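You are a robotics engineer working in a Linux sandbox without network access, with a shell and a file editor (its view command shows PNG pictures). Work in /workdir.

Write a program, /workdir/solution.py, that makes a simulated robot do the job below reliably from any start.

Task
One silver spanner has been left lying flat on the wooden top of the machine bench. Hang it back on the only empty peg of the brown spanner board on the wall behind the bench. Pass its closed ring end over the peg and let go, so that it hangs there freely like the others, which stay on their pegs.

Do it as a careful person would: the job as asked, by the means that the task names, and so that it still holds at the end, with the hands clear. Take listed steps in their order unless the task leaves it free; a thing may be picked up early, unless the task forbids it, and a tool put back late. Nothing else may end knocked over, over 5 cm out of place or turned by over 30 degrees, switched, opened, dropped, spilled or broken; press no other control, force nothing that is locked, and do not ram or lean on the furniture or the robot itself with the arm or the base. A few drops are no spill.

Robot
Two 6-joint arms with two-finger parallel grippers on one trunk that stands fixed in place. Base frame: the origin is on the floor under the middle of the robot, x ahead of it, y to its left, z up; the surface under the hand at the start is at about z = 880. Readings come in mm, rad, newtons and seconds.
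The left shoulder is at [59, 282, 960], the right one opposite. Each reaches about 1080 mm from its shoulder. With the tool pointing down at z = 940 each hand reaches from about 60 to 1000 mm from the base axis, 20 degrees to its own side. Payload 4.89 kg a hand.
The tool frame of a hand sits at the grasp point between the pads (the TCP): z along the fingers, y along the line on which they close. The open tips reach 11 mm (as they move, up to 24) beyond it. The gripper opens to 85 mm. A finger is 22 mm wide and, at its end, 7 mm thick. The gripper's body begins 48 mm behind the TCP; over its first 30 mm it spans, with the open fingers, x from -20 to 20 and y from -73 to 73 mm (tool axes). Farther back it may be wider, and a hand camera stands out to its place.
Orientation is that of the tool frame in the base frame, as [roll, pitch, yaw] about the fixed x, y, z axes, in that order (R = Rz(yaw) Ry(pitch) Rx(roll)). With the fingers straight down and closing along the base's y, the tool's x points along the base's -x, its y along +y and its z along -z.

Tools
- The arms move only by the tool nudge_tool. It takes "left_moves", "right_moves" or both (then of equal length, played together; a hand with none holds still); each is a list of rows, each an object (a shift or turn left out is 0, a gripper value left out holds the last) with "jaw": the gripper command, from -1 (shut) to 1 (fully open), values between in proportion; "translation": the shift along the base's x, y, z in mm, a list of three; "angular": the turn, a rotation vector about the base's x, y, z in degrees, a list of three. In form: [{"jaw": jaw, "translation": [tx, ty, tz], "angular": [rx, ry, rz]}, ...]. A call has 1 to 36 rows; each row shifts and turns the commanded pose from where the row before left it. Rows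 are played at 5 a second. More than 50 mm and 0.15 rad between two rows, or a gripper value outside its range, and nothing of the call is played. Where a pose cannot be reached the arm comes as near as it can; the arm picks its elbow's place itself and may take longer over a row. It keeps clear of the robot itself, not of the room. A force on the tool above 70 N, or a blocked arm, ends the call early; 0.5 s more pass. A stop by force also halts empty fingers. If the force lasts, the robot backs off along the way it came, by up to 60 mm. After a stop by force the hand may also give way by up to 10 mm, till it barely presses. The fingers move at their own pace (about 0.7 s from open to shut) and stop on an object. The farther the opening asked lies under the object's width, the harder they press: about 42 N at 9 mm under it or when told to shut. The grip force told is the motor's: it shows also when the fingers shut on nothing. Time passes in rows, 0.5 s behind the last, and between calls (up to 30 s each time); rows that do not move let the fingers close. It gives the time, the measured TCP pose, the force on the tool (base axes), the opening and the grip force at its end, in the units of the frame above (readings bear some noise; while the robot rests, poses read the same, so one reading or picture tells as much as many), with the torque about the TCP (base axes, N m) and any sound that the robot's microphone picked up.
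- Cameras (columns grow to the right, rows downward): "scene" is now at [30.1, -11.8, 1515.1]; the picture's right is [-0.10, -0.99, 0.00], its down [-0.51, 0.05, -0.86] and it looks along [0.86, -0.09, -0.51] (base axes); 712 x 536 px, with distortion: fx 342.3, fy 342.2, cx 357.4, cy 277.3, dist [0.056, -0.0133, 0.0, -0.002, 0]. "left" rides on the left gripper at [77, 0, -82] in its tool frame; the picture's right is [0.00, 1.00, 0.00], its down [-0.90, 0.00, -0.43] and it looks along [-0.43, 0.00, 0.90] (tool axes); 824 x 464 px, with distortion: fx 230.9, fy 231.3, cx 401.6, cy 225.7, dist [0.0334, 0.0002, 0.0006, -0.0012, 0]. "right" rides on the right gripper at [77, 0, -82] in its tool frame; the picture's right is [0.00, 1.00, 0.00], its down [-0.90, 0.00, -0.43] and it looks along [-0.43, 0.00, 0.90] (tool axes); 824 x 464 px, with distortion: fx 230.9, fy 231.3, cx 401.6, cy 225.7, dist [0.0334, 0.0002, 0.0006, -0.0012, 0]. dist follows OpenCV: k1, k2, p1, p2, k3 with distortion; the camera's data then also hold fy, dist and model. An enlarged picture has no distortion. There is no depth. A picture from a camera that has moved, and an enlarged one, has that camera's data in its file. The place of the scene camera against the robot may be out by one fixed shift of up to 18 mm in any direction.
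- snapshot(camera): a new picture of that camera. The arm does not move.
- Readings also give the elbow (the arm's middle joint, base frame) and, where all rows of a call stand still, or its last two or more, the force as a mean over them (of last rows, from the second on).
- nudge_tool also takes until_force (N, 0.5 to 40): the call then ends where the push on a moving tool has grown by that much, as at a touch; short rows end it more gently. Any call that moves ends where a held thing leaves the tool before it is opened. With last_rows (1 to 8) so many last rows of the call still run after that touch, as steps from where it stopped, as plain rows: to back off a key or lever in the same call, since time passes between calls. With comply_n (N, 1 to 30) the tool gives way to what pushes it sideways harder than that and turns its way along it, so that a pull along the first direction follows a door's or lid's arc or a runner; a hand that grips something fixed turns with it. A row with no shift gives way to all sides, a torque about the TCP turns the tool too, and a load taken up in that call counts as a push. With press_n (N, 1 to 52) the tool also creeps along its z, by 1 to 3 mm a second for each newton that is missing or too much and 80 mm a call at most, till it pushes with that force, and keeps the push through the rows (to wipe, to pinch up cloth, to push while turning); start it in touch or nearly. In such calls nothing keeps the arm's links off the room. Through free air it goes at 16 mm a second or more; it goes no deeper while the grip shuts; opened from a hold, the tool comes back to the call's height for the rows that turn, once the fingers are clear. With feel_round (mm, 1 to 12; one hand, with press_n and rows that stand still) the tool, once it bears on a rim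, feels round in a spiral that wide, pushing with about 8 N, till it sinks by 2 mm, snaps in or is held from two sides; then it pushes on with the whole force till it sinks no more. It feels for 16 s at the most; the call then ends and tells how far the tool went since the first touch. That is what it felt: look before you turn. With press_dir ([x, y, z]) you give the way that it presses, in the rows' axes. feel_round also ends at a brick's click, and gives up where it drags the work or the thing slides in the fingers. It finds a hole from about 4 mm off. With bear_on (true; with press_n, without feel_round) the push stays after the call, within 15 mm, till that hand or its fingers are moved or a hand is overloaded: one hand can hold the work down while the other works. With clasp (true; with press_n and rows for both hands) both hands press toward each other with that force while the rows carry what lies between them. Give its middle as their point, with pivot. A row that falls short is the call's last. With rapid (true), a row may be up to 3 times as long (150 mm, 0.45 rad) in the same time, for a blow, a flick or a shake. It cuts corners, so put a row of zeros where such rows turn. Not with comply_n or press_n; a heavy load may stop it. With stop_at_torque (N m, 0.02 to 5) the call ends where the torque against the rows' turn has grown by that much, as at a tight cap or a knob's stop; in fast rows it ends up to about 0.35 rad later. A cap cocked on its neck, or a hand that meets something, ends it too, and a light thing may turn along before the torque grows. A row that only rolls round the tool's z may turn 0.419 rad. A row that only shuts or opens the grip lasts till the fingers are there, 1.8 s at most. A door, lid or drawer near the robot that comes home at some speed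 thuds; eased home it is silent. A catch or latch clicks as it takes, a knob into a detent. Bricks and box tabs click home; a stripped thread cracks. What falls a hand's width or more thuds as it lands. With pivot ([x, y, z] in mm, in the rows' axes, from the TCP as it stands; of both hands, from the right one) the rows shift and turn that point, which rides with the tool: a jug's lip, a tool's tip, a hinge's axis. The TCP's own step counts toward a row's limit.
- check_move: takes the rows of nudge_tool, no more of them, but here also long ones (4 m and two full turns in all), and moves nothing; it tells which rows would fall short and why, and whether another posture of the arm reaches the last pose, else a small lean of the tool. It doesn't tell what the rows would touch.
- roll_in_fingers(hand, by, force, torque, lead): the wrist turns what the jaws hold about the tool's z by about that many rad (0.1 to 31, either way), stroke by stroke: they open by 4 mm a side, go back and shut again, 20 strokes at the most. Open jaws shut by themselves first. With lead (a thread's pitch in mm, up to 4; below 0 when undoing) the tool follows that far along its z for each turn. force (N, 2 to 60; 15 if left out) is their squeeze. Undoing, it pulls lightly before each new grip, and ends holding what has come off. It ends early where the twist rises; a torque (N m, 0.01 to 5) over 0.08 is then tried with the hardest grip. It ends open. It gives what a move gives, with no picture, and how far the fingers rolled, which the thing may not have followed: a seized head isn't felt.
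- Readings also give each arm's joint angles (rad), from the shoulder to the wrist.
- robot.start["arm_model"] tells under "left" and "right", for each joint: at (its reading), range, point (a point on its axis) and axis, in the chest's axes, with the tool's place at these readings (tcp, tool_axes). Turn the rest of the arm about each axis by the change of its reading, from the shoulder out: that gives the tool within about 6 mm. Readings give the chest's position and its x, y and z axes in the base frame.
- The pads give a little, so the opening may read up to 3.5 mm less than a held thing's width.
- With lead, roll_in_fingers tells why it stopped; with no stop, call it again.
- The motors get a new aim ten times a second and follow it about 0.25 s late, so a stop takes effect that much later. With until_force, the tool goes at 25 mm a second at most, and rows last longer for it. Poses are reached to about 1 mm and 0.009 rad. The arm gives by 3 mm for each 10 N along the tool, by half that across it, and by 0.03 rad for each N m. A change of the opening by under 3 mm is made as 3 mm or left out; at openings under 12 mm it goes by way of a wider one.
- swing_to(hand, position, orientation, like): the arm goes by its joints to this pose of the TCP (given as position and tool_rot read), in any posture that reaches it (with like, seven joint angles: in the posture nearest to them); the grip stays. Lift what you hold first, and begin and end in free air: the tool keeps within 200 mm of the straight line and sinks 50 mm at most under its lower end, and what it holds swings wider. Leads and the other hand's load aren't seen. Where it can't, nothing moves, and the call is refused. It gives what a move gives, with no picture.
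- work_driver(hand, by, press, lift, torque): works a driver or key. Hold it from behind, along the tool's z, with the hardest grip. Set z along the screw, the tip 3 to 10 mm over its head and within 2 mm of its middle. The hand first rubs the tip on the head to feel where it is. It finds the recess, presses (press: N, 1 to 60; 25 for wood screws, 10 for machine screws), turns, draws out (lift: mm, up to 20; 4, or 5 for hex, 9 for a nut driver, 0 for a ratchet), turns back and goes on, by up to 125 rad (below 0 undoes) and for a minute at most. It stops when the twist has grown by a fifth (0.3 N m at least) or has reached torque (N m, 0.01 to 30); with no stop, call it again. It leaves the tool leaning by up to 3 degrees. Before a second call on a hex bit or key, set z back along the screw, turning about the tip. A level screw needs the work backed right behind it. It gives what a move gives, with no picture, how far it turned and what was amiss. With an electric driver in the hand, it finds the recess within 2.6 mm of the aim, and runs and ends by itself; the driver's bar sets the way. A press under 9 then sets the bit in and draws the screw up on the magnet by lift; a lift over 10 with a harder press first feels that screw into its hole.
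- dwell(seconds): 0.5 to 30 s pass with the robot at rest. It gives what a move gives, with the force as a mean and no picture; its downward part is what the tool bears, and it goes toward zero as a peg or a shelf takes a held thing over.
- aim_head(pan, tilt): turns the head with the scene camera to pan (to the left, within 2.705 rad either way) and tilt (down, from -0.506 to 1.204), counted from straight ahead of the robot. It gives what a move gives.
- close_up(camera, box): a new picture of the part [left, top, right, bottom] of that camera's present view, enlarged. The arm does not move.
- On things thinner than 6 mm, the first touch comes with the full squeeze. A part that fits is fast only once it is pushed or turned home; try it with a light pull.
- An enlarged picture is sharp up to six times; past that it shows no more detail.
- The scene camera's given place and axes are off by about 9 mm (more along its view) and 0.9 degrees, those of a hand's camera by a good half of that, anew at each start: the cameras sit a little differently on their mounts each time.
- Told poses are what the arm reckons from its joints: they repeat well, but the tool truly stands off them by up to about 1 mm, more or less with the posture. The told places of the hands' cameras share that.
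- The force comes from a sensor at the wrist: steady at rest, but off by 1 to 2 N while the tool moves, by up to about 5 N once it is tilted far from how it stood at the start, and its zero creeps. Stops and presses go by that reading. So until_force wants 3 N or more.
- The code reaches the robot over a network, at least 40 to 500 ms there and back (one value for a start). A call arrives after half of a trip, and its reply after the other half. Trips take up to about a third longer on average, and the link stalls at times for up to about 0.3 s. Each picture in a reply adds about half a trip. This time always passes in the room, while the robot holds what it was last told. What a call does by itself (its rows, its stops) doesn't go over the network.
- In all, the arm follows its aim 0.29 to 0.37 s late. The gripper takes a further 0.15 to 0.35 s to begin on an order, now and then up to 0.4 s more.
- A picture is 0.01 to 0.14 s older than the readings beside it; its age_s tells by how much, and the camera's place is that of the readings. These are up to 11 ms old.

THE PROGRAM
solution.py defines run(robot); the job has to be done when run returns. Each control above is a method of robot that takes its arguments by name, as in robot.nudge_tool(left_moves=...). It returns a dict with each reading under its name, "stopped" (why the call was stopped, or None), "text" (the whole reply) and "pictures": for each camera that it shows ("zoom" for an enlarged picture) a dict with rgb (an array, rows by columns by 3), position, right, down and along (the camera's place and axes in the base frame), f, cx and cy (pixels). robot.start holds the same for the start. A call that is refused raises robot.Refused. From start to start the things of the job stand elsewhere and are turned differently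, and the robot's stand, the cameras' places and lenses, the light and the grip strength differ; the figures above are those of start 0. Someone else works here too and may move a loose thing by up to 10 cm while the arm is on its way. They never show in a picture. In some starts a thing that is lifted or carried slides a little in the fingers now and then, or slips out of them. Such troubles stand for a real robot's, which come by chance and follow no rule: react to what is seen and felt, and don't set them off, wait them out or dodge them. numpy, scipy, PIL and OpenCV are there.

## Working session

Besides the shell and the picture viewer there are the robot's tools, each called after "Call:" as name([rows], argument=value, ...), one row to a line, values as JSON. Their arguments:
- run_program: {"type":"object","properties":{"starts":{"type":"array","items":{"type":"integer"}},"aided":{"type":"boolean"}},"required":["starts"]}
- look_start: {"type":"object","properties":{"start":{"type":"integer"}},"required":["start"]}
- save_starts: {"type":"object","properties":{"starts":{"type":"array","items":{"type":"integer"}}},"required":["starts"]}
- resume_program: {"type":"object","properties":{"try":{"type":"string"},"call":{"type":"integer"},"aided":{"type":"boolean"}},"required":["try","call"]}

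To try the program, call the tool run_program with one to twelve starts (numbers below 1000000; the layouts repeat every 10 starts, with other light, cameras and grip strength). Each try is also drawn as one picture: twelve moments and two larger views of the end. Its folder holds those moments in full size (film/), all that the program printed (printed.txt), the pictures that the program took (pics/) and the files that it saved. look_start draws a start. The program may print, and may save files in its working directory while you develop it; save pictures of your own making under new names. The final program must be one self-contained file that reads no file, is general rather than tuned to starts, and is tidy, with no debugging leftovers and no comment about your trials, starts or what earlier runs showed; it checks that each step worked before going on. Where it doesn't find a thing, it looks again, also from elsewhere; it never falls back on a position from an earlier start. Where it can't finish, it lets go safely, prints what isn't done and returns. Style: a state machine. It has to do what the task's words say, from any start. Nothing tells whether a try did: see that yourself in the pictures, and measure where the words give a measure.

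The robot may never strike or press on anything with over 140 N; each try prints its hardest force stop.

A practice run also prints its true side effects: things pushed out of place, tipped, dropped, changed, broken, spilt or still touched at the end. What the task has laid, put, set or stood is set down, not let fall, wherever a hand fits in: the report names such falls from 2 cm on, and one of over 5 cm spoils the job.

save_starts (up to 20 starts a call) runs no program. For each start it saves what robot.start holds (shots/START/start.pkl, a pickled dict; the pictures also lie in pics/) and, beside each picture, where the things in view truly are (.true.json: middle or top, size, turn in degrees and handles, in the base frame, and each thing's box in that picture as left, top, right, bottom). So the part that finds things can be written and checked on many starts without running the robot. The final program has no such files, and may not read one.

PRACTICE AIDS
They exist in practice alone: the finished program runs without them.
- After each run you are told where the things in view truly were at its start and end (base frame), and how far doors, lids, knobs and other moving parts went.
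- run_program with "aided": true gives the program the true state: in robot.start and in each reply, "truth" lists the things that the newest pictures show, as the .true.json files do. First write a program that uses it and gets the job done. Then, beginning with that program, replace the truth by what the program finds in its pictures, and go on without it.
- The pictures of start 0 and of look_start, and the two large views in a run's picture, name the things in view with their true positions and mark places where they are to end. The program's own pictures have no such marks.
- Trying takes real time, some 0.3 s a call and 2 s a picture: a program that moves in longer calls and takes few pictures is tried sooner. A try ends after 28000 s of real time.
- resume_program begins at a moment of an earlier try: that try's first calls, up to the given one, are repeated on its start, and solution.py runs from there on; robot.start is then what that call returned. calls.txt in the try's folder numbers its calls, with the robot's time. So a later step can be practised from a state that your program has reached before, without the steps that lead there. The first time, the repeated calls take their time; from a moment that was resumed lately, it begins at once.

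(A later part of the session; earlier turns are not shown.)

Call:
run_program(starts=[2040,3171,4202,5333,6464,7595,8626,9757,1888,2919], aided=false)

```text
start 2040: the program ran to its end; ended at 236 s after 82 calls; force stops 0; side effects: none; picture: runs/027_start2040/film.png
truly, at the start (base frame, mm): spanner middle [331.0, -11.0, 883.0], turned 33.0 degrees; seventh spanner peg top [963.0, -65.0, 1547.0], turned -90.0 degrees; arbor press ram middle [490.0, 130.0, 1175.0], slid to 0.0 (shut 0.0, open 78.0); ultrasonic bath lid middle [538.0, -350.0, 1078.0], turned to -0.0 degrees (shut 0.0, open 100.0); arbor press lever middle [612.0, 62.0, 1342.0], turned to 0.0 degrees (shut 0.0, open 124.0); ultrasonic start button middle [432.0, -360.0, 935.0], slid to -0.0 (shut 0.0, open 5.0); ultrasonic timer dial middle [429.0, -295.0, 920.0], turned to -0.0 degrees (shut 0.0, open 60.0); ultrasonic bath switch middle [424.0, -230.0, 919.0], turned to -25.0 degrees (shut -25.0, open 25.0); drill quill middle [510.0, 630.0, 1253.0], slid to -0.0 (shut 0.0, open 70.0); cream case bearing middle [598.0, -70.0, 958.0], slid to 0.0 (shut 0.0, open 10.0); drilled mounting plate middle [480.0, 430.0, 886.0], turned 78.0 degrees; crankcase half middle [598.0, -70.0, 917.0], turned 90.0 degrees; greasy bearing middle [350.0, -450.0, 885.0], turned 90.0 degrees; shop rag middle [728.0, 392.0, 881.0], its own corners [[827.0, 288.0, 881.0], [833.0, 486.0, 881.0], [634.0, 492.0, 881.0], [628.0, 295.0, 881.0]], 100% lying open
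truly, at the end (base frame, mm): spanner middle [961.0, -65.0, 1455.0], turned -83.0 degrees; seventh spanner peg top [963.0, -65.0, 1547.0], turned -90.0 degrees; arbor press ram middle [490.0, 130.0, 1175.0], slid to 0.0 (shut 0.0, open 78.0); ultrasonic bath lid middle [538.0, -350.0, 1078.0], turned to -0.0 degrees (shut 0.0, open 100.0); arbor press lever middle [612.0, 62.0, 1342.0], turned to 0.0 degrees (shut 0.0, open 124.0); ultrasonic start button middle [432.0, -360.0, 935.0], slid to -0.0 (shut 0.0, open 5.0); ultrasonic timer dial middle [429.0, -295.0, 920.0], turned to -0.0 degrees (shut 0.0, open 60.0); ultrasonic bath switch middle [424.0, -230.0, 919.0], turned to -25.0 degrees (shut -25.0, open 25.0); drill quill middle [510.0, 630.0, 1253.0], slid to -0.0 (shut 0.0, open 70.0); cream case bearing middle [598.0, -70.0, 958.0], slid to 0.0 (shut 0.0, open 10.0); drilled mounting plate middle [480.0, 430.0, 886.0], turned 78.0 degrees; crankcase half middle [598.0, -70.0, 917.0], turned 90.0 degrees; greasy bearing middle [350.0, -450.0, 885.0], turned 90.0 degrees; shop rag middle [728.0, 392.0, 881.0], its own corners [[827.0, 288.0, 881.0], [833.0, 486.0, 881.0], [634.0, 492.0, 881.0], [628.0, 295.0, 881.0]], 100% lying open
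truly, parts that move: arbor press ram slides from 0 (shut) to 78 (open) mm: 0 at the start, 0 to 0 on the way, 0 at the end; ultrasonic bath lid turns from 0 (shut) to 100 (open) degrees: -0 at the start, -0 to -0 on the way, -0 at the end; arbor press lever turns from 0 (shut) to 124 (open) degrees: 0 at the start, 0 to 0 on the way, 0 at the end; ultrasonic start button slides from 0 (shut) to 5 (open) mm: -0 at the start, -0 to -0 on the way, -0 at the end; ultrasonic timer dial turns from 0 (shut) to 60 (open) degrees: -0 at the start, -0 to -0 on the way, -0 at the end; ultrasonic bath switch turns from -25 (shut) to 25 (open) degrees: -25 at the start, -25 to -25 on the way, -25 at the end; drill quill slides from 0 (shut) to 70 (open) mm: -0 at the start, -0 to -0 on the way, -0 at the end; cream case bearing slides from 0 (shut) to 10 (open) mm: 0 at the start, 0 to 0 on the way, 0 at the end
reach_down: the spanner is no longer where it was seen
Done: the spanner hangs on its peg.

start 3171: the program ran to its end; ended at 163 s after 59 calls; force stops 0; side effects: none; picture: runs/027_start3171/film.png
truly, at the start (base frame, mm): spanner middle [391.0, -50.0, 883.0], turned 90.0 degrees; seventh spanner peg top [963.0, -115.0, 1547.0], turned -90.0 degrees; ultrasonic bath lid middle [538.0, -400.0, 1078.0], turned to -0.0 degrees (shut 0.0, open 100.0); arbor press ram middle [490.0, 80.0, 1175.0], slid to 0.0 (shut 0.0, open 78.0); drill quill middle [510.0, 580.0, 1253.0], slid to -0.0 (shut 0.0, open 70.0); drill guard middle [445.0, 580.0, 1215.0], turned to 0.0 degrees (shut 0.0, open 110.0); arbor press lever middle [612.0, 12.0, 1342.0], turned to 0.0 degrees (shut 0.0, open 124.0); ultrasonic bath switch middle [424.0, -280.0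, 919.0], turned to -25.0 degrees (shut -25.0, open 25.0); cream case bearing middle [447.0, -120.0, 958.0], slid to 0.0 (shut 0.0, open 10.0); drill feed lever middle [529.0, 495.0, 1475.0], turned to -0.0 degrees (shut 0.0, open 100.0); ultrasonic timer dial middle [429.0, -345.0, 920.0], turned to 0.0 degrees (shut 0.0, open 60.0); ultrasonic start button middle [432.0, -410.0, 935.0], slid to -0.0 (shut 0.0, open 5.0); drilled mounting plate middle [480.0, 380.0, 886.0], turned 78.0 degrees; crankcase half middle [447.0, -120.0, 917.0], turned 90.0 degrees; shop rag middle [728.0, 342.0, 881.0], its own corners [[827.0, 238.0, 881.0], [833.0, 436.0, 881.0], [634.0, 442.0, 881.0], [628.0, 245.0, 881.0]], 100% lying open; greasy bearing middle [350.0, -500.0, 885.0], turned 90.0 degrees
truly, at the end (base frame, mm): spanner middle [961.0, -115.0, 1455.0], turned -88.0 degrees; seventh spanner peg top [963.0, -115.0, 1547.0], turned -90.0 degrees; ultrasonic bath lid middle [538.0, -400.0, 1078.0], turned to -0.0 degrees (shut 0.0, open 100.0); arbor press ram middle [490.0, 80.0, 1175.0], slid to 0.0 (shut 0.0, open 78.0); drill quill middle [510.0, 580.0, 1253.0], slid to -0.0 (shut 0.0, open 70.0); drill guard middle [445.0, 580.0, 1215.0], turned to 0.0 degrees (shut 0.0, open 110.0); arbor press lever middle [612.0, 12.0, 1342.0], turned to 0.0 degrees (shut 0.0, open 124.0); ultrasonic bath switch middle [424.0, -280.0, 919.0], turned to -25.0 degrees (shut -25.0, open 25.0); cream case bearing middle [447.0, -120.0, 958.0], slid to 0.0 (shut 0.0, open 10.0); drill feed lever middle [529.0, 495.0, 1475.0], turned to -0.0 degrees (shut 0.0, open 100.0); ultrasonic timer dial middle [429.0, -345.0, 920.0], turned to 0.0 degrees (shut 0.0, open 60.0); ultrasonic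 start button middle [432.0, -410.0, 935.0], slid to -0.0 (shut 0.0, open 5.0); drilled mounting plate middle [480.0, 380.0, 886.0], turned 78.0 degrees; crankcase half middle [447.0, -120.0, 917.0], turned 90.0 degrees; shop rag middle [728.0, 342.0, 881.0], its own corners [[827.0, 238.0, 881.0], [833.0, 436.0, 881.0], [634.0, 442.0, 881.0], [628.0, 245.0, 881.0]], 100% lying open; greasy bearing middle [350.0, -500.0, 885.0], turned 90.0 degrees
truly, parts that move: ultrasonic bath lid turns from 0 (shut) to 100 (open) degrees: -0 at the start, -0 to -0 on the way, -0 at the end; arbor press ram slides from 0 (shut) to 78 (open) mm: 0 at the start, 0 to 0 on the way, 0 at the end; drill quill slides from 0 (shut) to 70 (open) mm: -0 at the start, -0 to -0 on the way, -0 at the end; drill guard turns from 0 (shut) to 110 (open) degrees: 0 at the start, 0 to 0 on the way, 0 at the end; arbor press lever turns from 0 (shut) to 124 (open) degrees: 0 at the start, 0 to 0 on the way, 0 at the end; ultrasonic bath switch turns from -25 (shut) to 25 (open) degrees: -25 at the start, -25 to -25 on the way, -25 at the end; cream case bearing slides from 0 (shut) to 10 (open) mm: 0 at the start, 0 to 0 on the way, 0 at the end; drill feed lever turns from 0 (shut) to 100 (open) degrees: -0 at the start, -0 to -0 on the way, -0 at the end
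Done: the spanner hangs on its peg.

start 4202: the program ran to its end; ended at 167 s after 56 calls; force stops 0; side effects: none; picture: runs/027_start4202/film.png
truly, at the start (base frame, mm): spanner middle [368.0, -50.0, 883.0], turned 90.0 degrees; seventh spanner peg top [963.0, -115.0, 1547.0], turned -90.0 degrees; ultrasonic bath lid middle [538.0, -400.0, 1078.0], turned to -0.0 degrees (shut 0.0, open 100.0); arbor press ram middle [490.0, 80.0, 1175.0], slid to 0.0 (shut 0.0, open 78.0); drill quill middle [510.0, 580.0, 1253.0], slid to -0.0 (shut 0.0, open 70.0); drill guard middle [445.0, 580.0, 1215.0], turned to 0.0 degrees (shut 0.0, open 110.0); arbor press lever middle [612.0, 12.0, 1342.0], turned to 0.0 degrees (shut 0.0, open 124.0); ultrasonic bath switch middle [424.0, -280.0, 919.0], turned to -25.0 degrees (shut -25.0, open 25.0); drill feed lever middle [529.0, 495.0, 1475.0], turned to -0.0 degrees (shut 0.0, open 100.0); ultrasonic timer dial middle [429.0, -345.0, 920.0], turned to 0.0 degrees (shut 0.0, open 60.0); cream case bearing middle [424.0, -120.0, 958.0], slid to 0.0 (shut 0.0, open 10.0); ultrasonic start button middle [432.0, -410.0, 935.0], slid to -0.0 (shut 0.0, open 5.0); drilled mounting plate middle [480.0, 380.0, 886.0], turned 78.0 degrees; crankcase half middle [424.0, -120.0, 917.0], turned 90.0 degrees; shop rag middle [728.0, 342.0, 881.0], its own corners [[827.0, 238.0, 881.0], [833.0, 436.0, 881.0], [634.0, 442.0, 881.0], [628.0, 245.0, 881.0]], 100% lying open; greasy bearing middle [350.0, -500.0, 885.0], turned 90.0 degrees
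truly, at the end (base frame, mm): spanner middle [962.0, -115.0, 1455.0], turned -88.0 degrees; seventh spanner peg top [963.0, -115.0, 1547.0], turned -90.0 degrees; ultrasonic bath lid middle [538.0, -400.0, 1078.0], turned to -0.0 degrees (shut 0.0, open 100.0); arbor press ram middle [490.0, 80.0, 1175.0], slid to 0.0 (shut 0.0, open 78.0); drill quill middle [510.0, 580.0, 1253.0], slid to -0.0 (shut 0.0, open 70.0); drill guard middle [445.0, 580.0, 1215.0], turned to 0.0 degrees (shut 0.0, open 110.0); arbor press lever middle [612.0, 12.0, 1342.0], turned to 0.0 degrees (shut 0.0, open 124.0); ultrasonic bath switch middle [424.0, -280.0, 919.0], turned to -25.0 degrees (shut -25.0, open 25.0); drill feed lever middle [529.0, 495.0, 1475.0], turned to -0.0 degrees (shut 0.0, open 100.0); ultrasonic timer dial middle [429.0, -345.0, 920.0], turned to 0.0 degrees (shut 0.0, open 60.0); cream case bearing middle [424.0, -120.0, 958.0], slid to 0.0 (shut 0.0, open 10.0); ultrasonic start button middle [432.0, -410.0, 935.0], slid to -0.0 (shut 0.0, open 5.0); drilled mounting plate middle [480.0, 380.0, 886.0], turned 78.0 degrees; crankcase half middle [424.0, -120.0, 917.0], turned 90.0 degrees; shop rag middle [728.0, 342.0, 881.0], its own corners [[827.0, 238.0, 881.0], [833.0, 436.0, 881.0], [634.0, 442.0, 881.0], [628.0, 245.0, 881.0]], 100% lying open; greasy bearing middle [350.0, -500.0, 885.0], turned 90.0 degrees
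truly, parts that move: ultrasonic bath lid turns from 0 (shut) to 100 (open) degrees: -0 at the start, -0 to -0 on the way, -0 at the end; arbor press ram slides from 0 (shut) to 78 (open) mm: 0 at the start, 0 to 0 on the way, 0 at the end; drill quill slides from 0 (shut) to 70 (open) mm: -0 at the start, -0 to -0 on the way, -0 at the end; drill guard turns from 0 (shut) to 110 (open) degrees: 0 at the start, 0 to 0 on the way, 0 at the end; arbor press lever turns from 0 (shut) to 124 (open) degrees: 0 at the start, 0 to 0 on the way, 0 at the end; ultrasonic bath switch turns from -25 (shut) to 25 (open) degrees: -25 at the start, -25 to -25 on the way, -25 at the end; drill feed lever turns from 0 (shut) to 100 (open) degrees: -0 at the start, -0 to -0 on the way, -0 at the end; ultrasonic timer dial turns from 0 (shut) to 60 (open) degrees: 0 at the start, 0 to 0 on the way, 0 at the end
Done: the spanner hangs on its peg.

start 5333: the program ran to its end; ended at 259 s after 94 calls; force stops 0; side effects: none; picture: runs/027_start5333/film.png
truly, at the start (base frame, mm): spanner middle [373.0, 0.0, 883.0], turned 90.0 degrees; seventh spanner peg top [963.0, -65.0, 1547.0], turned -90.0 degrees; arbor press ram middle [490.0, 130.0, 1175.0], slid to 0.0 (shut 0.0, open 78.0); ultrasonic bath lid middle [538.0, -350.0, 1078.0], turned to -0.0 degrees (shut 0.0, open 100.0); arbor press lever middle [612.0, 62.0, 1342.0], turned to 0.0 degrees (shut 0.0, open 124.0); ultrasonic start button middle [432.0, -360.0, 935.0], slid to -0.0 (shut 0.0, open 5.0); ultrasonic timer dial middle [429.0, -295.0, 920.0], turned to 0.0 degrees (shut 0.0, open 60.0); ultrasonic bath switch middle [424.0, -230.0, 919.0], turned to -25.0 degrees (shut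 -25.0, open 25.0); drill quill middle [510.0, 630.0, 1253.0], slid to -0.0 (shut 0.0, open 70.0); cream case bearing middle [429.0, -70.0, 958.0], slid to 0.0 (shut 0.0, open 10.0); drill guard middle [445.0, 630.0, 1215.0], turned to 0.0 degrees (shut 0.0, open 110.0); drill feed lever middle [529.0, 545.0, 1475.0], turned to -0.0 degrees (shut 0.0, open 100.0); drilled mounting plate middle [480.0, 430.0, 886.0], turned 78.0 degrees; crankcase half middle [429.0, -70.0, 917.0], turned 90.0 degrees; greasy bearing middle [350.0, -450.0, 885.0], turned 90.0 degrees; shop rag middle [728.0, 392.0, 881.0], its own corners [[827.0, 288.0, 881.0], [833.0, 486.0, 881.0], [634.0, 492.0, 881.0], [628.0, 295.0, 881.0]], 100% lying open
truly, at the end (base frame, mm): spanner middle [960.0, -65.0, 1455.0], turned -84.0 degrees; seventh spanner peg top [963.0, -65.0, 1547.0], turned -90.0 degrees; arbor press ram middle [490.0, 130.0, 1175.0], slid to 0.0 (shut 0.0, open 78.0); ultrasonic bath lid middle [538.0, -350.0, 1078.0], turned to -0.0 degrees (shut 0.0, open 100.0); arbor press lever middle [612.0, 62.0, 1342.0], turned to 0.0 degrees (shut 0.0, open 124.0); ultrasonic start button middle [432.0, -360.0, 935.0], slid to -0.0 (shut 0.0, open 5.0); ultrasonic timer dial middle [429.0, -295.0, 920.0], turned to 0.0 degrees (shut 0.0, open 60.0); ultrasonic bath switch middle [424.0, -230.0, 919.0], turned to -25.0 degrees (shut -25.0, open 25.0); drill quill middle [510.0, 630.0, 1253.0], slid to -0.0 (shut 0.0, open 70.0); cream case bearing middle [429.0, -70.0, 958.0], slid to 0.0 (shut 0.0, open 10.0); drill guard middle [445.0, 630.0, 1215.0], turned to 0.0 degrees (shut 0.0, open 110.0); drill feed lever middle [529.0, 545.0, 1475.0], turned to -0.0 degrees (shut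 0.0, open 100.0); drilled mounting plate middle [480.0, 430.0, 886.0], turned 78.0 degrees; crankcase half middle [429.0, -70.0, 917.0], turned 90.0 degrees; greasy bearing middle [350.0, -450.0, 885.0], turned 90.0 degrees; shop rag middle [728.0, 392.0, 881.0], its own corners [[827.0, 288.0, 881.0], [833.0, 486.0, 881.0], [634.0, 492.0, 881.0], [628.0, 295.0, 881.0]], 100% lying open
truly, parts that move: arbor press ram slides from 0 (shut) to 78 (open) mm: 0 at the start, 0 to 0 on the way, 0 at the end; ultrasonic bath lid turns from 0 (shut) to 100 (open) degrees: -0 at the start, -0 to -0 on the way, -0 at the end; arbor press lever turns from 0 (shut) to 124 (open) degrees: 0 at the start, 0 to 0 on the way, 0 at the end; ultrasonic start button slides from 0 (shut) to 5 (open) mm: -0 at the start, -0 to -0 on the way, -0 at the end; ultrasonic timer dial turns from 0 (shut) to 60 (open) degrees: 0 at the start, 0 to 0 on the way, 0 at the end; ultrasonic bath switch turns from -25 (shut) to 25 (open) degrees: -25 at the start, -25 to -25 on the way, -25 at the end; drill quill slides from 0 (shut) to 70 (open) mm: -0 at the start, -0 to -0 on the way, -0 at the end; cream case bearing slides from 0 (shut) to 10 (open) mm: 0 at the start, 0 to 0 on the way, 0 at the end
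Done: the spanner hangs on its peg.

start 6464: the program ran to its end; ended at 322 s after 120 calls; force stops 0; side effects: none; picture: runs/027_start6464/film.png
truly, at the start (base frame, mm): spanner middle [389.0, -50.0, 883.0], turned 90.0 degrees; seventh spanner peg top [963.0, -115.0, 1547.0], turned -90.0 degrees; ultrasonic bath lid middle [538.0, -400.0, 1078.0], turned to -0.0 degrees (shut 0.0, open 100.0); arbor press ram middle [490.0, 80.0, 1175.0], slid to 0.0 (shut 0.0, open 78.0); drill quill middle [510.0, 580.0, 1253.0], slid to -0.0 (shut 0.0, open 70.0); drill guard middle [445.0, 580.0, 1215.0], turned to 0.0 degrees (shut 0.0, open 110.0); arbor press lever middle [612.0, 12.0, 1342.0], turned to 0.0 degrees (shut 0.0, open 124.0); ultrasonic bath switch middle [424.0, -280.0, 919.0], turned to -25.0 degrees (shut -25.0, open 25.0); cream case bearing middle [445.0, -120.0, 958.0], slid to 0.0 (shut 0.0, open 10.0); drill feed lever middle [529.0, 495.0, 1475.0], turned to -0.0 degrees (shut 0.0, open 100.0); ultrasonic timer dial middle [429.0, -345.0, 920.0], turned to -0.0 degrees (shut 0.0, open 60.0); ultrasonic start button middle [432.0, -410.0, 935.0], slid to -0.0 (shut 0.0, open 5.0); drilled mounting plate middle [480.0, 380.0, 886.0], turned 78.0 degrees; crankcase half middle [445.0, -120.0, 917.0], turned 90.0 degrees; shop rag middle [728.0, 342.0, 881.0], its own corners [[827.0, 238.0, 881.0], [833.0, 436.0, 881.0], [634.0, 442.0, 881.0], [628.0, 245.0, 881.0]], 100% lying open; greasy bearing middle [350.0, -500.0, 885.0], turned 90.0 degrees
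truly, at the end (base frame, mm): spanner middle [960.0, -114.0, 1455.0], turned -92.0 degrees; seventh spanner peg top [963.0, -115.0, 1547.0], turned -90.0 degrees; ultrasonic bath lid middle [538.0, -400.0, 1078.0], turned to -0.0 degrees (shut 0.0, open 100.0); arbor press ram middle [490.0, 80.0, 1175.0], slid to 0.0 (shut 0.0, open 78.0); drill quill middle [510.0, 580.0, 1253.0], slid to -0.0 (shut 0.0, open 70.0); drill guard middle [445.0, 580.0, 1215.0], turned to 0.0 degrees (shut 0.0, open 110.0); arbor press lever middle [612.0, 12.0, 1342.0], turned to 0.0 degrees (shut 0.0, open 124.0); ultrasonic bath switch middle [424.0, -280.0, 919.0], turned to -25.0 degrees (shut -25.0, open 25.0); cream case bearing middle [445.0, -120.0, 958.0], slid to 0.0 (shut 0.0, open 10.0); drill feed lever middle [529.0, 495.0, 1475.0], turned to -0.0 degrees (shut 0.0, open 100.0); ultrasonic timer dial middle [429.0, -345.0, 920.0], turned to -0.0 degrees (shut 0.0, open 60.0); ultrasonic start button middle [432.0, -410.0, 935.0], slid to -0.0 (shut 0.0, open 5.0); drilled mounting plate middle [480.0, 380.0, 886.0], turned 78.0 degrees; crankcase half middle [445.0, -120.0, 917.0], turned 90.0 degrees; shop rag middle [728.0, 342.0, 881.0], its own corners [[827.0, 238.0, 881.0], [833.0, 436.0, 881.0], [634.0, 442.0, 881.0], [628.0, 245.0, 881.0]], 100% lying open; greasy bearing middle [350.0, -500.0, 885.0], turned 90.0 degrees
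truly, parts that move: ultrasonic bath lid turns from 0 (shut) to 100 (open) degrees: -0 at the start, -0 to -0 on the way, -0 at the end; arbor press ram slides from 0 (shut) to 78 (open) mm: 0 at the start, 0 to 0 on the way, 0 at the end; drill quill slides from 0 (shut) to 70 (open) mm: -0 at the start, -0 to -0 on the way, -0 at the end; drill guard turns from 0 (shut) to 110 (open) degrees: 0 at the start, 0 to 0 on the way, 0 at the end; arbor press lever turns from 0 (shut) to 124 (open) degrees: 0 at the start, 0 to 0 on the way, 0 at the end; ultrasonic bath switch turns from -25 (shut) to 25 (open) degrees: -25 at the start, -25 to -25 on the way, -25 at the end; cream case bearing slides from 0 (shut) to 10 (open) mm: 0 at the start, 0 to 0 on the way, 0 at the end; drill feed lever turns from 0 (shut) to 100 (open) degrees: -0 at the start, -0 to -0 on the way, -0 at the end
lift: the spanner has slipped in the fingers
lift: the spanner has slipped in the fingers
Done: the spanner hangs on its peg.

start 7595: the program ran to its end; ended at 883 s after 307 calls; force stops 0; side effects: none; picture: runs/027_start7595/film.png
truly, at the start (base frame, mm): spanner middle [732.0, -378.0, 883.0], turned 45.0 degrees; seventh spanner peg top [953.0, -692.0, 1547.0], turned -135.0 degrees; arbor press ram middle [757.0, -219.0, 1175.0], slid to 0.0 (shut 0.0, open 78.0); arbor press lever middle [795.0, -354.0, 1342.0], turned to 0.0 degrees (shut 0.0, open 124.0); ultrasonic bath switch middle [456.0, -427.0, 919.0], turned to -25.0 degrees (shut -25.0, open 25.0); ultrasonic bath lid middle [451.0, -592.0, 1078.0], turned to -0.0 degrees (shut 0.0, open 100.0); ultrasonic timer dial middle [413.0, -477.0, 920.0], turned to 0.0 degrees (shut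 0.0, open 60.0); cream case bearing middle [722.0, -467.0, 958.0], slid to 0.0 (shut 0.0, open 10.0); ultrasonic start button middle [369.0, -524.0, 935.0], slid to -0.0 (shut 0.0, open 5.0); crankcase half middle [722.0, -467.0, 917.0], turned 45.0 degrees
truly, at the end (base frame, mm): spanner middle [952.0, -689.0, 1455.0], turned 44.0 degrees; seventh spanner peg top [953.0, -692.0, 1547.0], turned -135.0 degrees; arbor press ram middle [757.0, -219.0, 1175.0], slid to 0.0 (shut 0.0, open 78.0); arbor press lever middle [795.0, -354.0, 1342.0], turned to 0.0 degrees (shut 0.0, open 124.0); ultrasonic bath switch middle [456.0, -427.0, 919.0], turned to -25.0 degrees (shut -25.0, open 25.0); ultrasonic bath lid middle [451.0, -592.0, 1078.0], turned to -0.0 degrees (shut 0.0, open 100.0); ultrasonic timer dial middle [413.0, -477.0, 920.0], turned to 0.0 degrees (shut 0.0, open 60.0); cream case bearing middle [722.0, -467.0, 958.0], slid to 0.0 (shut 0.0, open 10.0); ultrasonic start button middle [369.0, -524.0, 935.0], slid to -0.0 (shut 0.0, open 5.0); crankcase half middle [722.0, -467.0, 917.0], turned 45.0 degrees
truly, parts that move: arbor press ram slides from 0 (shut) to 78 (open) mm: 0 at the start, 0 to 0 on the way, 0 at the end; arbor press lever turns from 0 (shut) to 124 (open) degrees: 0 at the start, 0 to 0 on the way, 0 at the end; ultrasonic bath switch turns from -25 (shut) to 25 (open) degrees: -25 at the start, -25 to -25 on the way, -25 at the end; ultrasonic bath lid turns from 0 (shut) to 100 (open) degrees: -0 at the start, -0 to -0 on the way, -0 at the end; ultrasonic timer dial turns from 0 (shut) to 60 (open) degrees: 0 at the start, 0 to 0 on the way, 0 at the end; cream case bearing slides from 0 (shut) to 10 (open) mm: 0 at the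 start, 0 to 0 on the way, 0 at the end; ultrasonic start button slides from 0 (shut) to 5 (open) mm: -0 at the start, -0 to -0 on the way, -0 at the end; bearings drawer slides from 0 (shut) to 336 (open) mm: 0 at the start, 0 to 0 on the way, 0 at the end
lift: the spanner has slipped in the fingers
lift: the spanner has slipped in the fingers
lift: the spanner has slipped in the fingers
lift: the spanner has slipped in the fingers
lift: the spanner has slipped in the fingers
lift: the spanner has slipped in the fingers
lift: the spanner has slipped in the fingers
lift: the spanner has slipped in the fingers
Done: the spanner hangs on its peg.

start 8626: the program ran to its end; ended at 165 s after 63 calls; force stops 0; side effects: none; picture: runs/027_start8626/film.png
truly, at the start (base frame, mm): spanner middle [366.0, -62.0, 883.0], turned -74.0 degrees; seventh spanner peg top [963.0, -115.0, 1547.0], turned -90.0 degrees; ultrasonic bath lid middle [538.0, -400.0, 1078.0], turned to -0.0 degrees (shut 0.0, open 100.0); arbor press ram middle [490.0, 80.0, 1175.0], slid to 0.0 (shut 0.0, open 78.0); drill quill middle [510.0, 580.0, 1253.0], slid to -0.0 (shut 0.0, open 70.0); drill guard middle [445.0, 580.0, 1215.0], turned to 0.0 degrees (shut 0.0, open 110.0); arbor press lever middle [612.0, 12.0, 1342.0], turned to 0.0 degrees (shut 0.0, open 124.0); cream case bearing middle [557.0, -120.0, 958.0], slid to 0.0 (shut 0.0, open 10.0); ultrasonic bath switch middle [424.0, -280.0, 919.0], turned to -25.0 degrees (shut -25.0, open 25.0); ultrasonic timer dial middle [429.0, -345.0, 920.0], turned to -0.0 degrees (shut 0.0, open 60.0); ultrasonic start button middle [432.0, -410.0, 935.0], slid to -0.0 (shut 0.0, open 5.0); drilled mounting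 plate middle [480.0, 380.0, 886.0], turned 78.0 degrees; crankcase half middle [557.0, -120.0, 917.0], turned 90.0 degrees; shop rag middle [728.0, 342.0, 881.0], its own corners [[827.0, 238.0, 881.0], [833.0, 436.0, 881.0], [634.0, 442.0, 881.0], [628.0, 245.0, 881.0]], 100% lying open; greasy bearing middle [350.0, -500.0, 885.0], turned 90.0 degrees
truly, at the end (base frame, mm): spanner middle [961.0, -115.0, 1455.0], turned -84.0 degrees; seventh spanner peg top [963.0, -115.0, 1547.0], turned -90.0 degrees; ultrasonic bath lid middle [538.0, -400.0, 1078.0], turned to -0.0 degrees (shut 0.0, open 100.0); arbor press ram middle [490.0, 80.0, 1175.0], slid to 0.0 (shut 0.0, open 78.0); drill quill middle [510.0, 580.0, 1253.0], slid to -0.0 (shut 0.0, open 70.0); drill guard middle [445.0, 580.0, 1215.0], turned to 0.0 degrees (shut 0.0, open 110.0); arbor press lever middle [612.0, 12.0, 1342.0], turned to 0.0 degrees (shut 0.0, open 124.0); cream case bearing middle [557.0, -120.0, 958.0], slid to 0.0 (shut 0.0, open 10.0); ultrasonic bath switch middle [424.0, -280.0, 919.0], turned to -25.0 degrees (shut -25.0, open 25.0); ultrasonic timer dial middle [429.0, -345.0, 920.0], turned to -0.0 degrees (shut 0.0, open 60.0); ultrasonic start button middle [432.0, -410.0, 935.0], slid to -0.0 (shut 0.0, open 5.0); drilled mounting plate middle [480.0, 380.0, 886.0], turned 78.0 degrees; crankcase half middle [557.0, -120.0, 917.0], turned 90.0 degrees; shop rag middle [728.0, 342.0, 881.0], its own corners [[827.0, 238.0, 881.0], [833.0, 436.0, 881.0], [634.0, 442.0, 881.0], [628.0, 245.0, 881.0]], 100% lying open; greasy bearing middle [350.0, -500.0, 885.0], turned 90.0 degrees
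truly, parts that move: ultrasonic bath lid turns from 0 (shut) to 100 (open) degrees: -0 at the start, -0 to -0 on the way, -0 at the end; arbor press ram slides from 0 (shut) to 78 (open) mm: 0 at the start, 0 to 0 on the way, 0 at the end; drill quill slides from 0 (shut) to 70 (open) mm: -0 at the start, -0 to -0 on the way, -0 at the end; drill guard turns from 0 (shut) to 110 (open) degrees: 0 at the start, 0 to 0 on the way, 0 at the end; arbor press lever turns from 0 (shut) to 124 (open) degrees: 0 at the start, 0 to 0 on the way, 0 at the end; cream case bearing slides from 0 (shut) to 10 (open) mm: 0 at the start, 0 to 0 on the way, 0 at the end; ultrasonic bath switch turns from -25 (shut) to 25 (open) degrees: -25 at the start, -25 to -25 on the way, -25 at the end; ultrasonic timer dial turns from 0 (shut) to 60 (open) degrees: -0 at the start, -0 to -0 on the way, -0 at the end
Done: the spanner hangs on its peg.

start 9757: the program ran to its end; ended at 1236 s after 451 calls; force stops 0; side effects: none; picture: runs/027_start9757/film.png
truly, at the start (base frame, mm): spanner middle [365.0, -50.0, 883.0], turned 90.0 degrees; seventh spanner peg top [963.0, -115.0, 1547.0], turned -90.0 degrees; ultrasonic bath lid middle [538.0, -400.0, 1078.0], turned to -0.0 degrees (shut 0.0, open 100.0); arbor press ram middle [490.0, 80.0, 1175.0], slid to 0.0 (shut 0.0, open 78.0); drill quill middle [510.0, 580.0, 1253.0], slid to -0.0 (shut 0.0, open 70.0); drill guard middle [445.0, 580.0, 1215.0], turned to 0.0 degrees (shut 0.0, open 110.0); arbor press lever middle [612.0, 12.0, 1342.0], turned to 0.0 degrees (shut 0.0, open 124.0); ultrasonic bath switch middle [424.0, -280.0, 919.0], turned to -25.0 degrees (shut -25.0, open 25.0);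 drill feed lever middle [529.0, 495.0, 1475.0], turned to -0.0 degrees (shut 0.0, open 100.0); ultrasonic timer dial middle [429.0, -345.0, 920.0], turned to 0.0 degrees (shut 0.0, open 60.0); cream case bearing middle [421.0, -120.0, 958.0], slid to 0.0 (shut 0.0, open 10.0); ultrasonic start button middle [432.0, -410.0, 935.0], slid to -0.0 (shut 0.0, open 5.0); drilled mounting plate middle [480.0, 380.0, 886.0], turned 78.0 degrees; crankcase half middle [421.0, -120.0, 917.0], turned 90.0 degrees; shop rag middle [728.0, 342.0, 881.0], its own corners [[827.0, 238.0, 881.0], [833.0, 436.0, 881.0], [634.0, 442.0, 881.0], [628.0, 245.0, 881.0]], 100% lying open; greasy bearing middle [350.0, -500.0, 885.0], turned 90.0 degrees
truly, at the end (base frame, mm): spanner middle [961.0, -115.0, 1455.0], turned 88.0 degrees; seventh spanner peg top [963.0, -115.0, 1547.0], turned -90.0 degrees; ultrasonic bath lid middle [538.0, -400.0, 1078.0], turned to -0.0 degrees (shut 0.0, open 100.0); arbor press ram middle [490.0, 80.0, 1175.0], slid to 0.0 (shut 0.0, open 78.0); drill quill middle [510.0, 580.0, 1253.0], slid to -0.0 (shut 0.0, open 70.0); drill guard middle [445.0, 580.0, 1215.0], turned to 0.0 degrees (shut 0.0, open 110.0); arbor press lever middle [612.0, 12.0, 1342.0], turned to 0.0 degrees (shut 0.0, open 124.0); ultrasonic bath switch middle [424.0, -280.0, 919.0], turned to -25.0 degrees (shut -25.0, open 25.0); drill feed lever middle [529.0, 495.0, 1475.0], turned to -0.0 degrees (shut 0.0, open 100.0); ultrasonic timer dial middle [429.0, -345.0, 920.0], turned to 0.0 degrees (shut 0.0, open 60.0); cream case bearing middle [421.0, -120.0, 958.0], slid to 0.0 (shut 0.0, open 10.0); ultrasonic start button middle [432.0, -410.0, 935.0], slid to -0.0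 (shut 0.0, open 5.0); drilled mounting plate middle [480.0, 380.0, 886.0], turned 78.0 degrees; crankcase half middle [421.0, -120.0, 917.0], turned 90.0 degrees; shop rag middle [728.0, 342.0, 881.0], its own corners [[827.0, 238.0, 881.0], [833.0, 436.0, 881.0], [634.0, 442.0, 881.0], [628.0, 245.0, 881.0]], 100% lying open; greasy bearing middle [350.0, -500.0, 885.0], turned 90.0 degrees
truly, parts that move: ultrasonic bath lid turns from 0 (shut) to 100 (open) degrees: -0 at the start, -0 to -0 on the way, -0 at the end; arbor press ram slides from 0 (shut) to 78 (open) mm: 0 at the start, 0 to 0 on the way, 0 at the end; drill quill slides from 0 (shut) to 70 (open) mm: -0 at the start, -0 to -0 on the way, -0 at the end; drill guard turns from 0 (shut) to 110 (open) degrees: 0 at the start, 0 to 0 on the way, 0 at the end; arbor press lever turns from 0 (shut) to 124 (open) degrees: 0 at the start, 0 to 0 on the way, 0 at the end; ultrasonic bath switch turns from -25 (shut) to 25 (open) degrees: -25 at the start, -25 to -25 on the way, -25 at the end; drill feed lever turns from 0 (shut) to 100 (open) degrees: -0 at the start, -0 to -0 on the way, -0 at the end; ultrasonic timer dial turns from 0 (shut) to 60 (open) degrees: 0 at the start, 0 to 0 on the way, 0 at the end
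lift: the spanner has slipped in the fingers
lift: the spanner has slipped in the fingers
lift: the spanner has slipped in the fingers
lift: the spanner has slipped in the fingers
lift: the spanner has slipped in the fingers
lift: the spanner has slipped in the fingers
lift: the spanner has slipped in the fingers
lift: the spanner has slipped in the fingers
lift: the spanner has slipped in the fingers
lift: the spanner has slipped in the fingers
lift: the spanner has slipped in the fingers
lift: the spanner has slipped in the fingers
Done: the spanner hangs on its peg.

start 1888: the program ran to its end; ended at 180 s after 61 calls; force stops 0; side effects: none; picture: runs/027_start1888/film.png
truly, at the start (base frame, mm): spanner middle [493.0, -50.0, 883.0], turned 90.0 degrees; seventh spanner peg top [963.0, -115.0, 1547.0], turned -90.0 degrees; ultrasonic bath lid middle [538.0, -400.0, 1078.0], turned to -0.0 degrees (shut 0.0, open 100.0); arbor press ram middle [490.0, 80.0, 1175.0], slid to 0.0 (shut 0.0, open 78.0); drill quill middle [510.0, 580.0, 1253.0], slid to -0.0 (shut 0.0, open 70.0); drill guard middle [445.0, 580.0, 1215.0], turned to 0.0 degrees (shut 0.0, open 110.0); arbor press lever middle [612.0, 12.0, 1342.0], turned to 0.0 degrees (shut 0.0, open 124.0); cream case bearing middle [549.0, -120.0, 958.0], slid to 0.0 (shut 0.0, open 10.0); ultrasonic bath switch middle [424.0, -280.0, 919.0], turned to -25.0 degrees (shut -25.0, open 25.0); drill feed lever middle [529.0, 495.0, 1475.0], turned to -0.0 degrees (shut 0.0, open 100.0); ultrasonic timer dial middle [429.0, -345.0, 920.0], turned to 0.0 degrees (shut 0.0, open 60.0); ultrasonic start button middle [432.0, -410.0, 935.0], slid to -0.0 (shut 0.0, open 5.0);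 drilled mounting plate middle [480.0, 380.0, 886.0], turned 78.0 degrees; crankcase half middle [549.0, -120.0, 917.0], turned 90.0 degrees; shop rag middle [728.0, 342.0, 881.0], its own corners [[827.0, 238.0, 881.0], [833.0, 436.0, 881.0], [634.0, 442.0, 881.0], [628.0, 245.0, 881.0]], 100% lying open; greasy bearing middle [350.0, -500.0, 885.0], turned 90.0 degrees
truly, at the end (base frame, mm): spanner middle [960.0, -114.0, 1455.0], turned -88.0 degrees; seventh spanner peg top [963.0, -115.0, 1547.0], turned -90.0 degrees; ultrasonic bath lid middle [538.0, -400.0, 1078.0], turned to -0.0 degrees (shut 0.0, open 100.0); arbor press ram middle [490.0, 80.0, 1175.0], slid to 0.0 (shut 0.0, open 78.0); drill quill middle [510.0, 580.0, 1253.0], slid to -0.0 (shut 0.0, open 70.0); drill guard middle [445.0, 580.0, 1215.0], turned to 0.0 degrees (shut 0.0, open 110.0); arbor press lever middle [612.0, 12.0, 1342.0], turned to 0.0 degrees (shut 0.0, open 124.0); cream case bearing middle [549.0, -120.0, 958.0], slid to 0.0 (shut 0.0, open 10.0); ultrasonic bath switch middle [424.0, -280.0, 919.0], turned to -25.0 degrees (shut -25.0, open 25.0); drill feed lever middle [529.0, 495.0, 1475.0], turned to -0.0 degrees (shut 0.0, open 100.0); ultrasonic timer dial middle [429.0, -345.0, 920.0], turned to 0.0 degrees (shut 0.0, open 60.0); ultrasonic start button middle [432.0, -410.0, 935.0], slid to -0.0 (shut 0.0, open 5.0); drilled mounting plate middle [480.0, 380.0, 886.0], turned 78.0 degrees; crankcase half middle [549.0, -120.0, 917.0], turned 90.0 degrees; shop rag middle [728.0, 342.0, 881.0], its own corners [[827.0, 238.0, 881.0], [833.0, 436.0, 881.0], [634.0, 442.0, 881.0], [628.0, 245.0, 881.0]], 100% lying open; greasy bearing middle [350.0, -500.0,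 885.0], turned 90.0 degrees
truly, parts that move: ultrasonic bath lid turns from 0 (shut) to 100 (open) degrees: -0 at the start, -0 to -0 on the way, -0 at the end; arbor press ram slides from 0 (shut) to 78 (open) mm: 0 at the start, 0 to 0 on the way, 0 at the end; drill quill slides from 0 (shut) to 70 (open) mm: -0 at the start, -0 to -0 on the way, -0 at the end; drill guard turns from 0 (shut) to 110 (open) degrees: 0 at the start, 0 to 0 on the way, 0 at the end; arbor press lever turns from 0 (shut) to 124 (open) degrees: 0 at the start, 0 to 0 on the way, 0 at the end; cream case bearing slides from 0 (shut) to 10 (open) mm: 0 at the start, 0 to 0 on the way, 0 at the end; ultrasonic bath switch turns from -25 (shut) to 25 (open) degrees: -25 at the start, -25 to -25 on the way, -25 at the end; drill feed lever turns from 0 (shut) to 100 (open) degrees: -0 at the start, -0 to -0 on the way, -0 at the end
Done: the spanner hangs on its peg.

start 2919: the program ran to its end; ended at 349 s after 122 calls; force stops 0; side effects: none; picture: runs/027_start2919/film.png
truly, at the start (base frame, mm): spanner middle [397.0, -63.0, 883.0], turned 76.0 degrees; seventh spanner peg top [963.0, -115.0, 1547.0], turned -90.0 degrees; ultrasonic bath lid middle [538.0, -400.0, 1078.0], turned to -0.0 degrees (shut 0.0, open 100.0); arbor press ram middle [490.0, 80.0, 1175.0], slid to 0.0 (shut 0.0, open 78.0); drill quill middle [510.0, 580.0, 1253.0], slid to -0.0 (shut 0.0, open 70.0); drill guard middle [445.0, 580.0, 1215.0], turned to 0.0 degrees (shut 0.0, open 110.0); arbor press lever middle [612.0, 12.0, 1342.0], turned to 0.0 degrees (shut 0.0, open 124.0); ultrasonic bath switch middle [424.0, -280.0, 919.0], turned to -25.0 degrees (shut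 -25.0, open 25.0); ultrasonic timer dial middle [429.0, -345.0, 920.0], turned to -0.0 degrees (shut 0.0, open 60.0); cream case bearing middle [598.0, -120.0, 958.0], slid to 0.0 (shut 0.0, open 10.0); ultrasonic start button middle [432.0, -410.0, 935.0], slid to -0.0 (shut 0.0, open 5.0); drilled mounting plate middle [480.0, 380.0, 886.0], turned 78.0 degrees; crankcase half middle [598.0, -120.0, 917.0], turned 90.0 degrees; shop rag middle [728.0, 342.0, 881.0], its own corners [[827.0, 238.0, 881.0], [833.0, 436.0, 881.0], [634.0, 442.0, 881.0], [628.0, 245.0, 881.0]], 100% lying open; greasy bearing middle [350.0, -500.0, 885.0], turned 90.0 degrees
truly, at the end (base frame, mm): spanner middle [961.0, -115.0, 1455.0], turned -92.0 degrees; seventh spanner peg top [963.0, -115.0, 1547.0], turned -90.0 degrees; ultrasonic bath lid middle [538.0, -400.0, 1078.0], turned to -0.0 degrees (shut 0.0, open 100.0); arbor press ram middle [490.0, 80.0, 1175.0], slid to 0.0 (shut 0.0, open 78.0); drill quill middle [510.0, 580.0, 1253.0], slid to -0.0 (shut 0.0, open 70.0); drill guard middle [445.0, 580.0, 1215.0], turned to 0.0 degrees (shut 0.0, open 110.0); arbor press lever middle [612.0, 12.0, 1342.0], turned to 0.0 degrees (shut 0.0, open 124.0); ultrasonic bath switch middle [424.0, -280.0, 919.0], turned to -25.0 degrees (shut -25.0, open 25.0); ultrasonic timer dial middle [429.0, -345.0, 920.0], turned to -0.0 degrees (shut 0.0, open 60.0); cream case bearing middle [598.0, -120.0, 958.0], slid to 0.0 (shut 0.0, open 10.0); ultrasonic start button middle [432.0, -410.0, 935.0], slid to -0.0 (shut 0.0, open 5.0); drilled mounting plate middle [480.0, 380.0, 886.0], turned 78.0 degrees; crankcase half middle [598.0, -120.0, 917.0], turned 90.0 degrees; shop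 rag middle [728.0, 342.0, 881.0], its own corners [[827.0, 238.0, 881.0], [833.0, 436.0, 881.0], [634.0, 442.0, 881.0], [628.0, 245.0, 881.0]], 100% lying open; greasy bearing middle [350.0, -500.0, 885.0], turned 90.0 degrees
truly, parts that move: ultrasonic bath lid turns from 0 (shut) to 100 (open) degrees: -0 at the start, -0 to -0 on the way, -0 at the end; arbor press ram slides from 0 (shut) to 78 (open) mm: 0 at the start, 0 to 0 on the way, 0 at the end; drill quill slides from 0 (shut) to 70 (open) mm: -0 at the start, -0 to -0 on the way, -0 at the end; drill guard turns from 0 (shut) to 110 (open) degrees: 0 at the start, 0 to 0 on the way, 0 at the end; arbor press lever turns from 0 (shut) to 124 (open) degrees: 0 at the start, 0 to 0 on the way, 0 at the end; ultrasonic bath switch turns from -25 (shut) to 25 (open) degrees: -25 at the start, -25 to -25 on the way, -25 at the end; ultrasonic timer dial turns from 0 (shut) to 60 (open) degrees: -0 at the start, -0 to -0 on the way, -0 at the end; cream case bearing slides from 0 (shut) to 10 (open) mm: 0 at the start, 0 to 0 on the way, 0 at the end
reach_down: the fingers came down on something
Done: the spanner hangs on its peg.
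```

View /workdir/runs/027_start9757/film.png

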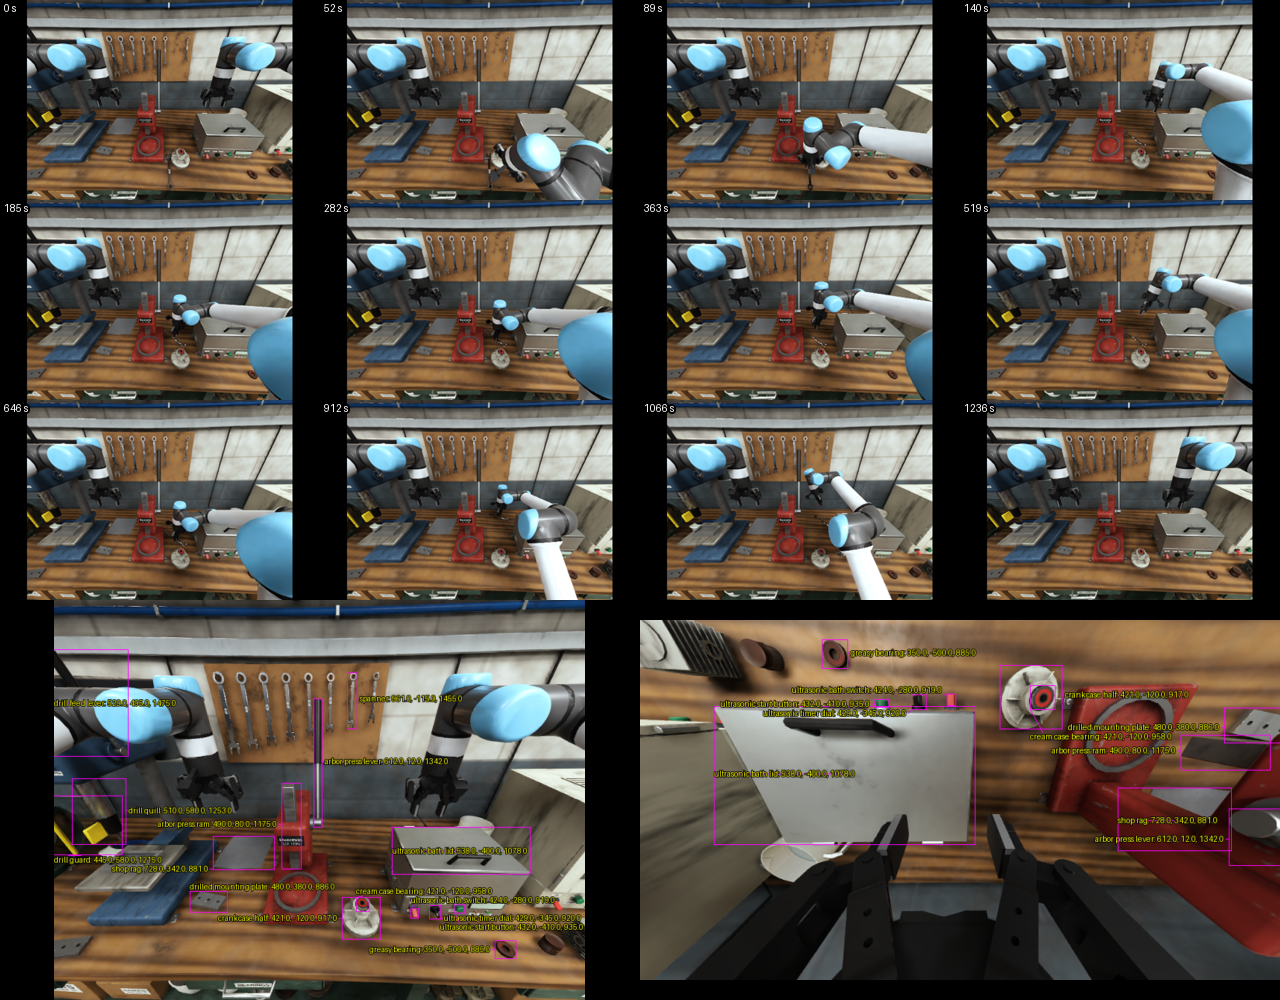

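```bash
cd /workdir; ls runs/027_start9757; cat runs/027_start9757/printed.txt | head -30; sed -n 1,130p runs/027_start9757/calls.txt | cut -c1-220
```

```text
calls.txt
film
film.png
pics
printed.txt
solution.py
lift: the spanner has slipped in the fingers
lift: the spanner has slipped in the fingers
lift: the spanner has slipped in the fingers
lift: the spanner has slipped in the fingers
lift: the spanner has slipped in the fingers
lift: the spanner has slipped in the fingers
lift: the spanner has slipped in the fingers
lift: the spanner has slipped in the fingers
lift: the spanner has slipped in the fingers
lift: the spanner has slipped in the fingers
lift: the spanner has slipped in the fingers
lift: the spanner has slipped in the fingers
Done: the spanner hangs on its peg.
1 1.4 s close_up
2 2.6 s dwell
3 4.3 s nudge_tool
4 4.4 s close_up
5 9.6 s nudge_tool
6 9.6 s close_up
7 12.0 s nudge_tool
8 12.1 s close_up
9 14.9 s nudge_tool
10 15.0 s close_up
11 17.1 s nudge_tool
12 22.4 s nudge_tool
13 24.5 s nudge_tool
14 24.5 s close_up
15 27.5 s nudge_tool
16 27.6 s close_up
17 31.2 s nudge_tool
18 31.2 s close_up
19 44.6 s nudge_tool
20 47.3 s nudge_tool
21 47.4 s close_up
22 51.6 s nudge_tool
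23 51.6 s close_up
24 56.2 s nudge_tool
25 56.3 s close_up
26 62.5 s nudge_tool
27 62.6 s close_up
28 65.9 s nudge_tool
29 68.2 s nudge_tool
30 70.5 s nudge_tool
31 72.4 s nudge_tool
32 72.5 s close_up
33 79.0 s nudge_tool
34 83.7 s nudge_tool
35 83.8 s close_up
36 88.9 s nudge_tool
37 88.9 s close_up
38 90.9 s nudge_tool
39 92.6 s nudge_tool
40 94.3 s nudge_tool
41 98.0 s nudge_tool
42 101.4 s nudge_tool
43 103.7 s nudge_tool
44 110.6 s nudge_tool
45 112.2 s dwell
46 114.9 s nudge_tool
47 119.0 s nudge_tool
48 121.1 s nudge_tool
49 121.1 s close_up
50 125.3 s nudge_tool
51 125.4 s close_up
52 128.2 s nudge_tool
53 128.2 s close_up
54 140.3 s nudge_tool
55 143.2 s nudge_tool
56 143.3 s close_up
57 147.5 s nudge_tool
58 147.6 s close_up
59 152.2 s nudge_tool
60 154.2 s nudge_tool
61 154.2 s close_up
62 159.4 s nudge_tool
63 159.5 s close_up
64 164.5 s nudge_tool
65 169.2 s nudge_tool
66 169.2 s close_up
67 175.9 s nudge_tool
68 180.1 s nudge_tool
69 180.1 s close_up
70 185.2 s nudge_tool
71 185.3 s close_up
72 187.2 s nudge_tool
73 188.9 s nudge_tool
74 190.6 s nudge_tool
75 194.4 s nudge_tool
76 197.7 s nudge_tool
77 199.8 s nudge_tool
78 202.5 s nudge_tool
79 204.1 s dwell
80 206.8 s nudge_tool
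81 209.5 s nudge_tool
82 211.9 s nudge_tool
83 211.9 s close_up
84 214.9 s nudge_tool
85 215.0 s close_up
86 218.6 s nudge_tool
87 218.6 s close_up
88 232.9 s nudge_tool
89 236.4 s nudge_tool
90 236.4 s close_up
91 238.8 s nudge_tool
92 238.9 s close_up
93 243.9 s nudge_tool
94 244.0 s close_up
95 248.6 s nudge_tool
96 248.6 s close_up
97 253.4 s nudge_tool
98 258.1 s nudge_tool
99 258.2 s close_up
100 265.4 s nudge_tool
101 269.2 s nudge_tool
102 269.2 s close_up
103 274.4 s nudge_tool
104 274.4 s close_up
105 276.3 s nudge_tool
106 278.1 s nudge_tool
107 281.8 s nudge_tool
108 285.0 s nudge_tool
109 287.1 s nudge_tool
110 289.9 s nudge_tool
111 291.4 s dwell
112 294.5 s nudge_tool
113 297.2 s nudge_tool
114 301.0 s nudge_tool
115 301.1 s close_up
116 303.4 s nudge_tool
117 306.9 s nudge_tool
118 307.0 s close_up
119 310.6 s nudge_tool
120 310.7 s close_up
121 324.0 s nudge_tool
122 326.9 s nudge_tool
123 327.0 s close_up
124 331.2 s nudge_tool
125 331.2 s close_up
126 335.9 s nudge_tool
127 337.7 s nudge_tool
128 337.7 s close_up
129 342.9 s nudge_tool
130 343.0 s close_up
```

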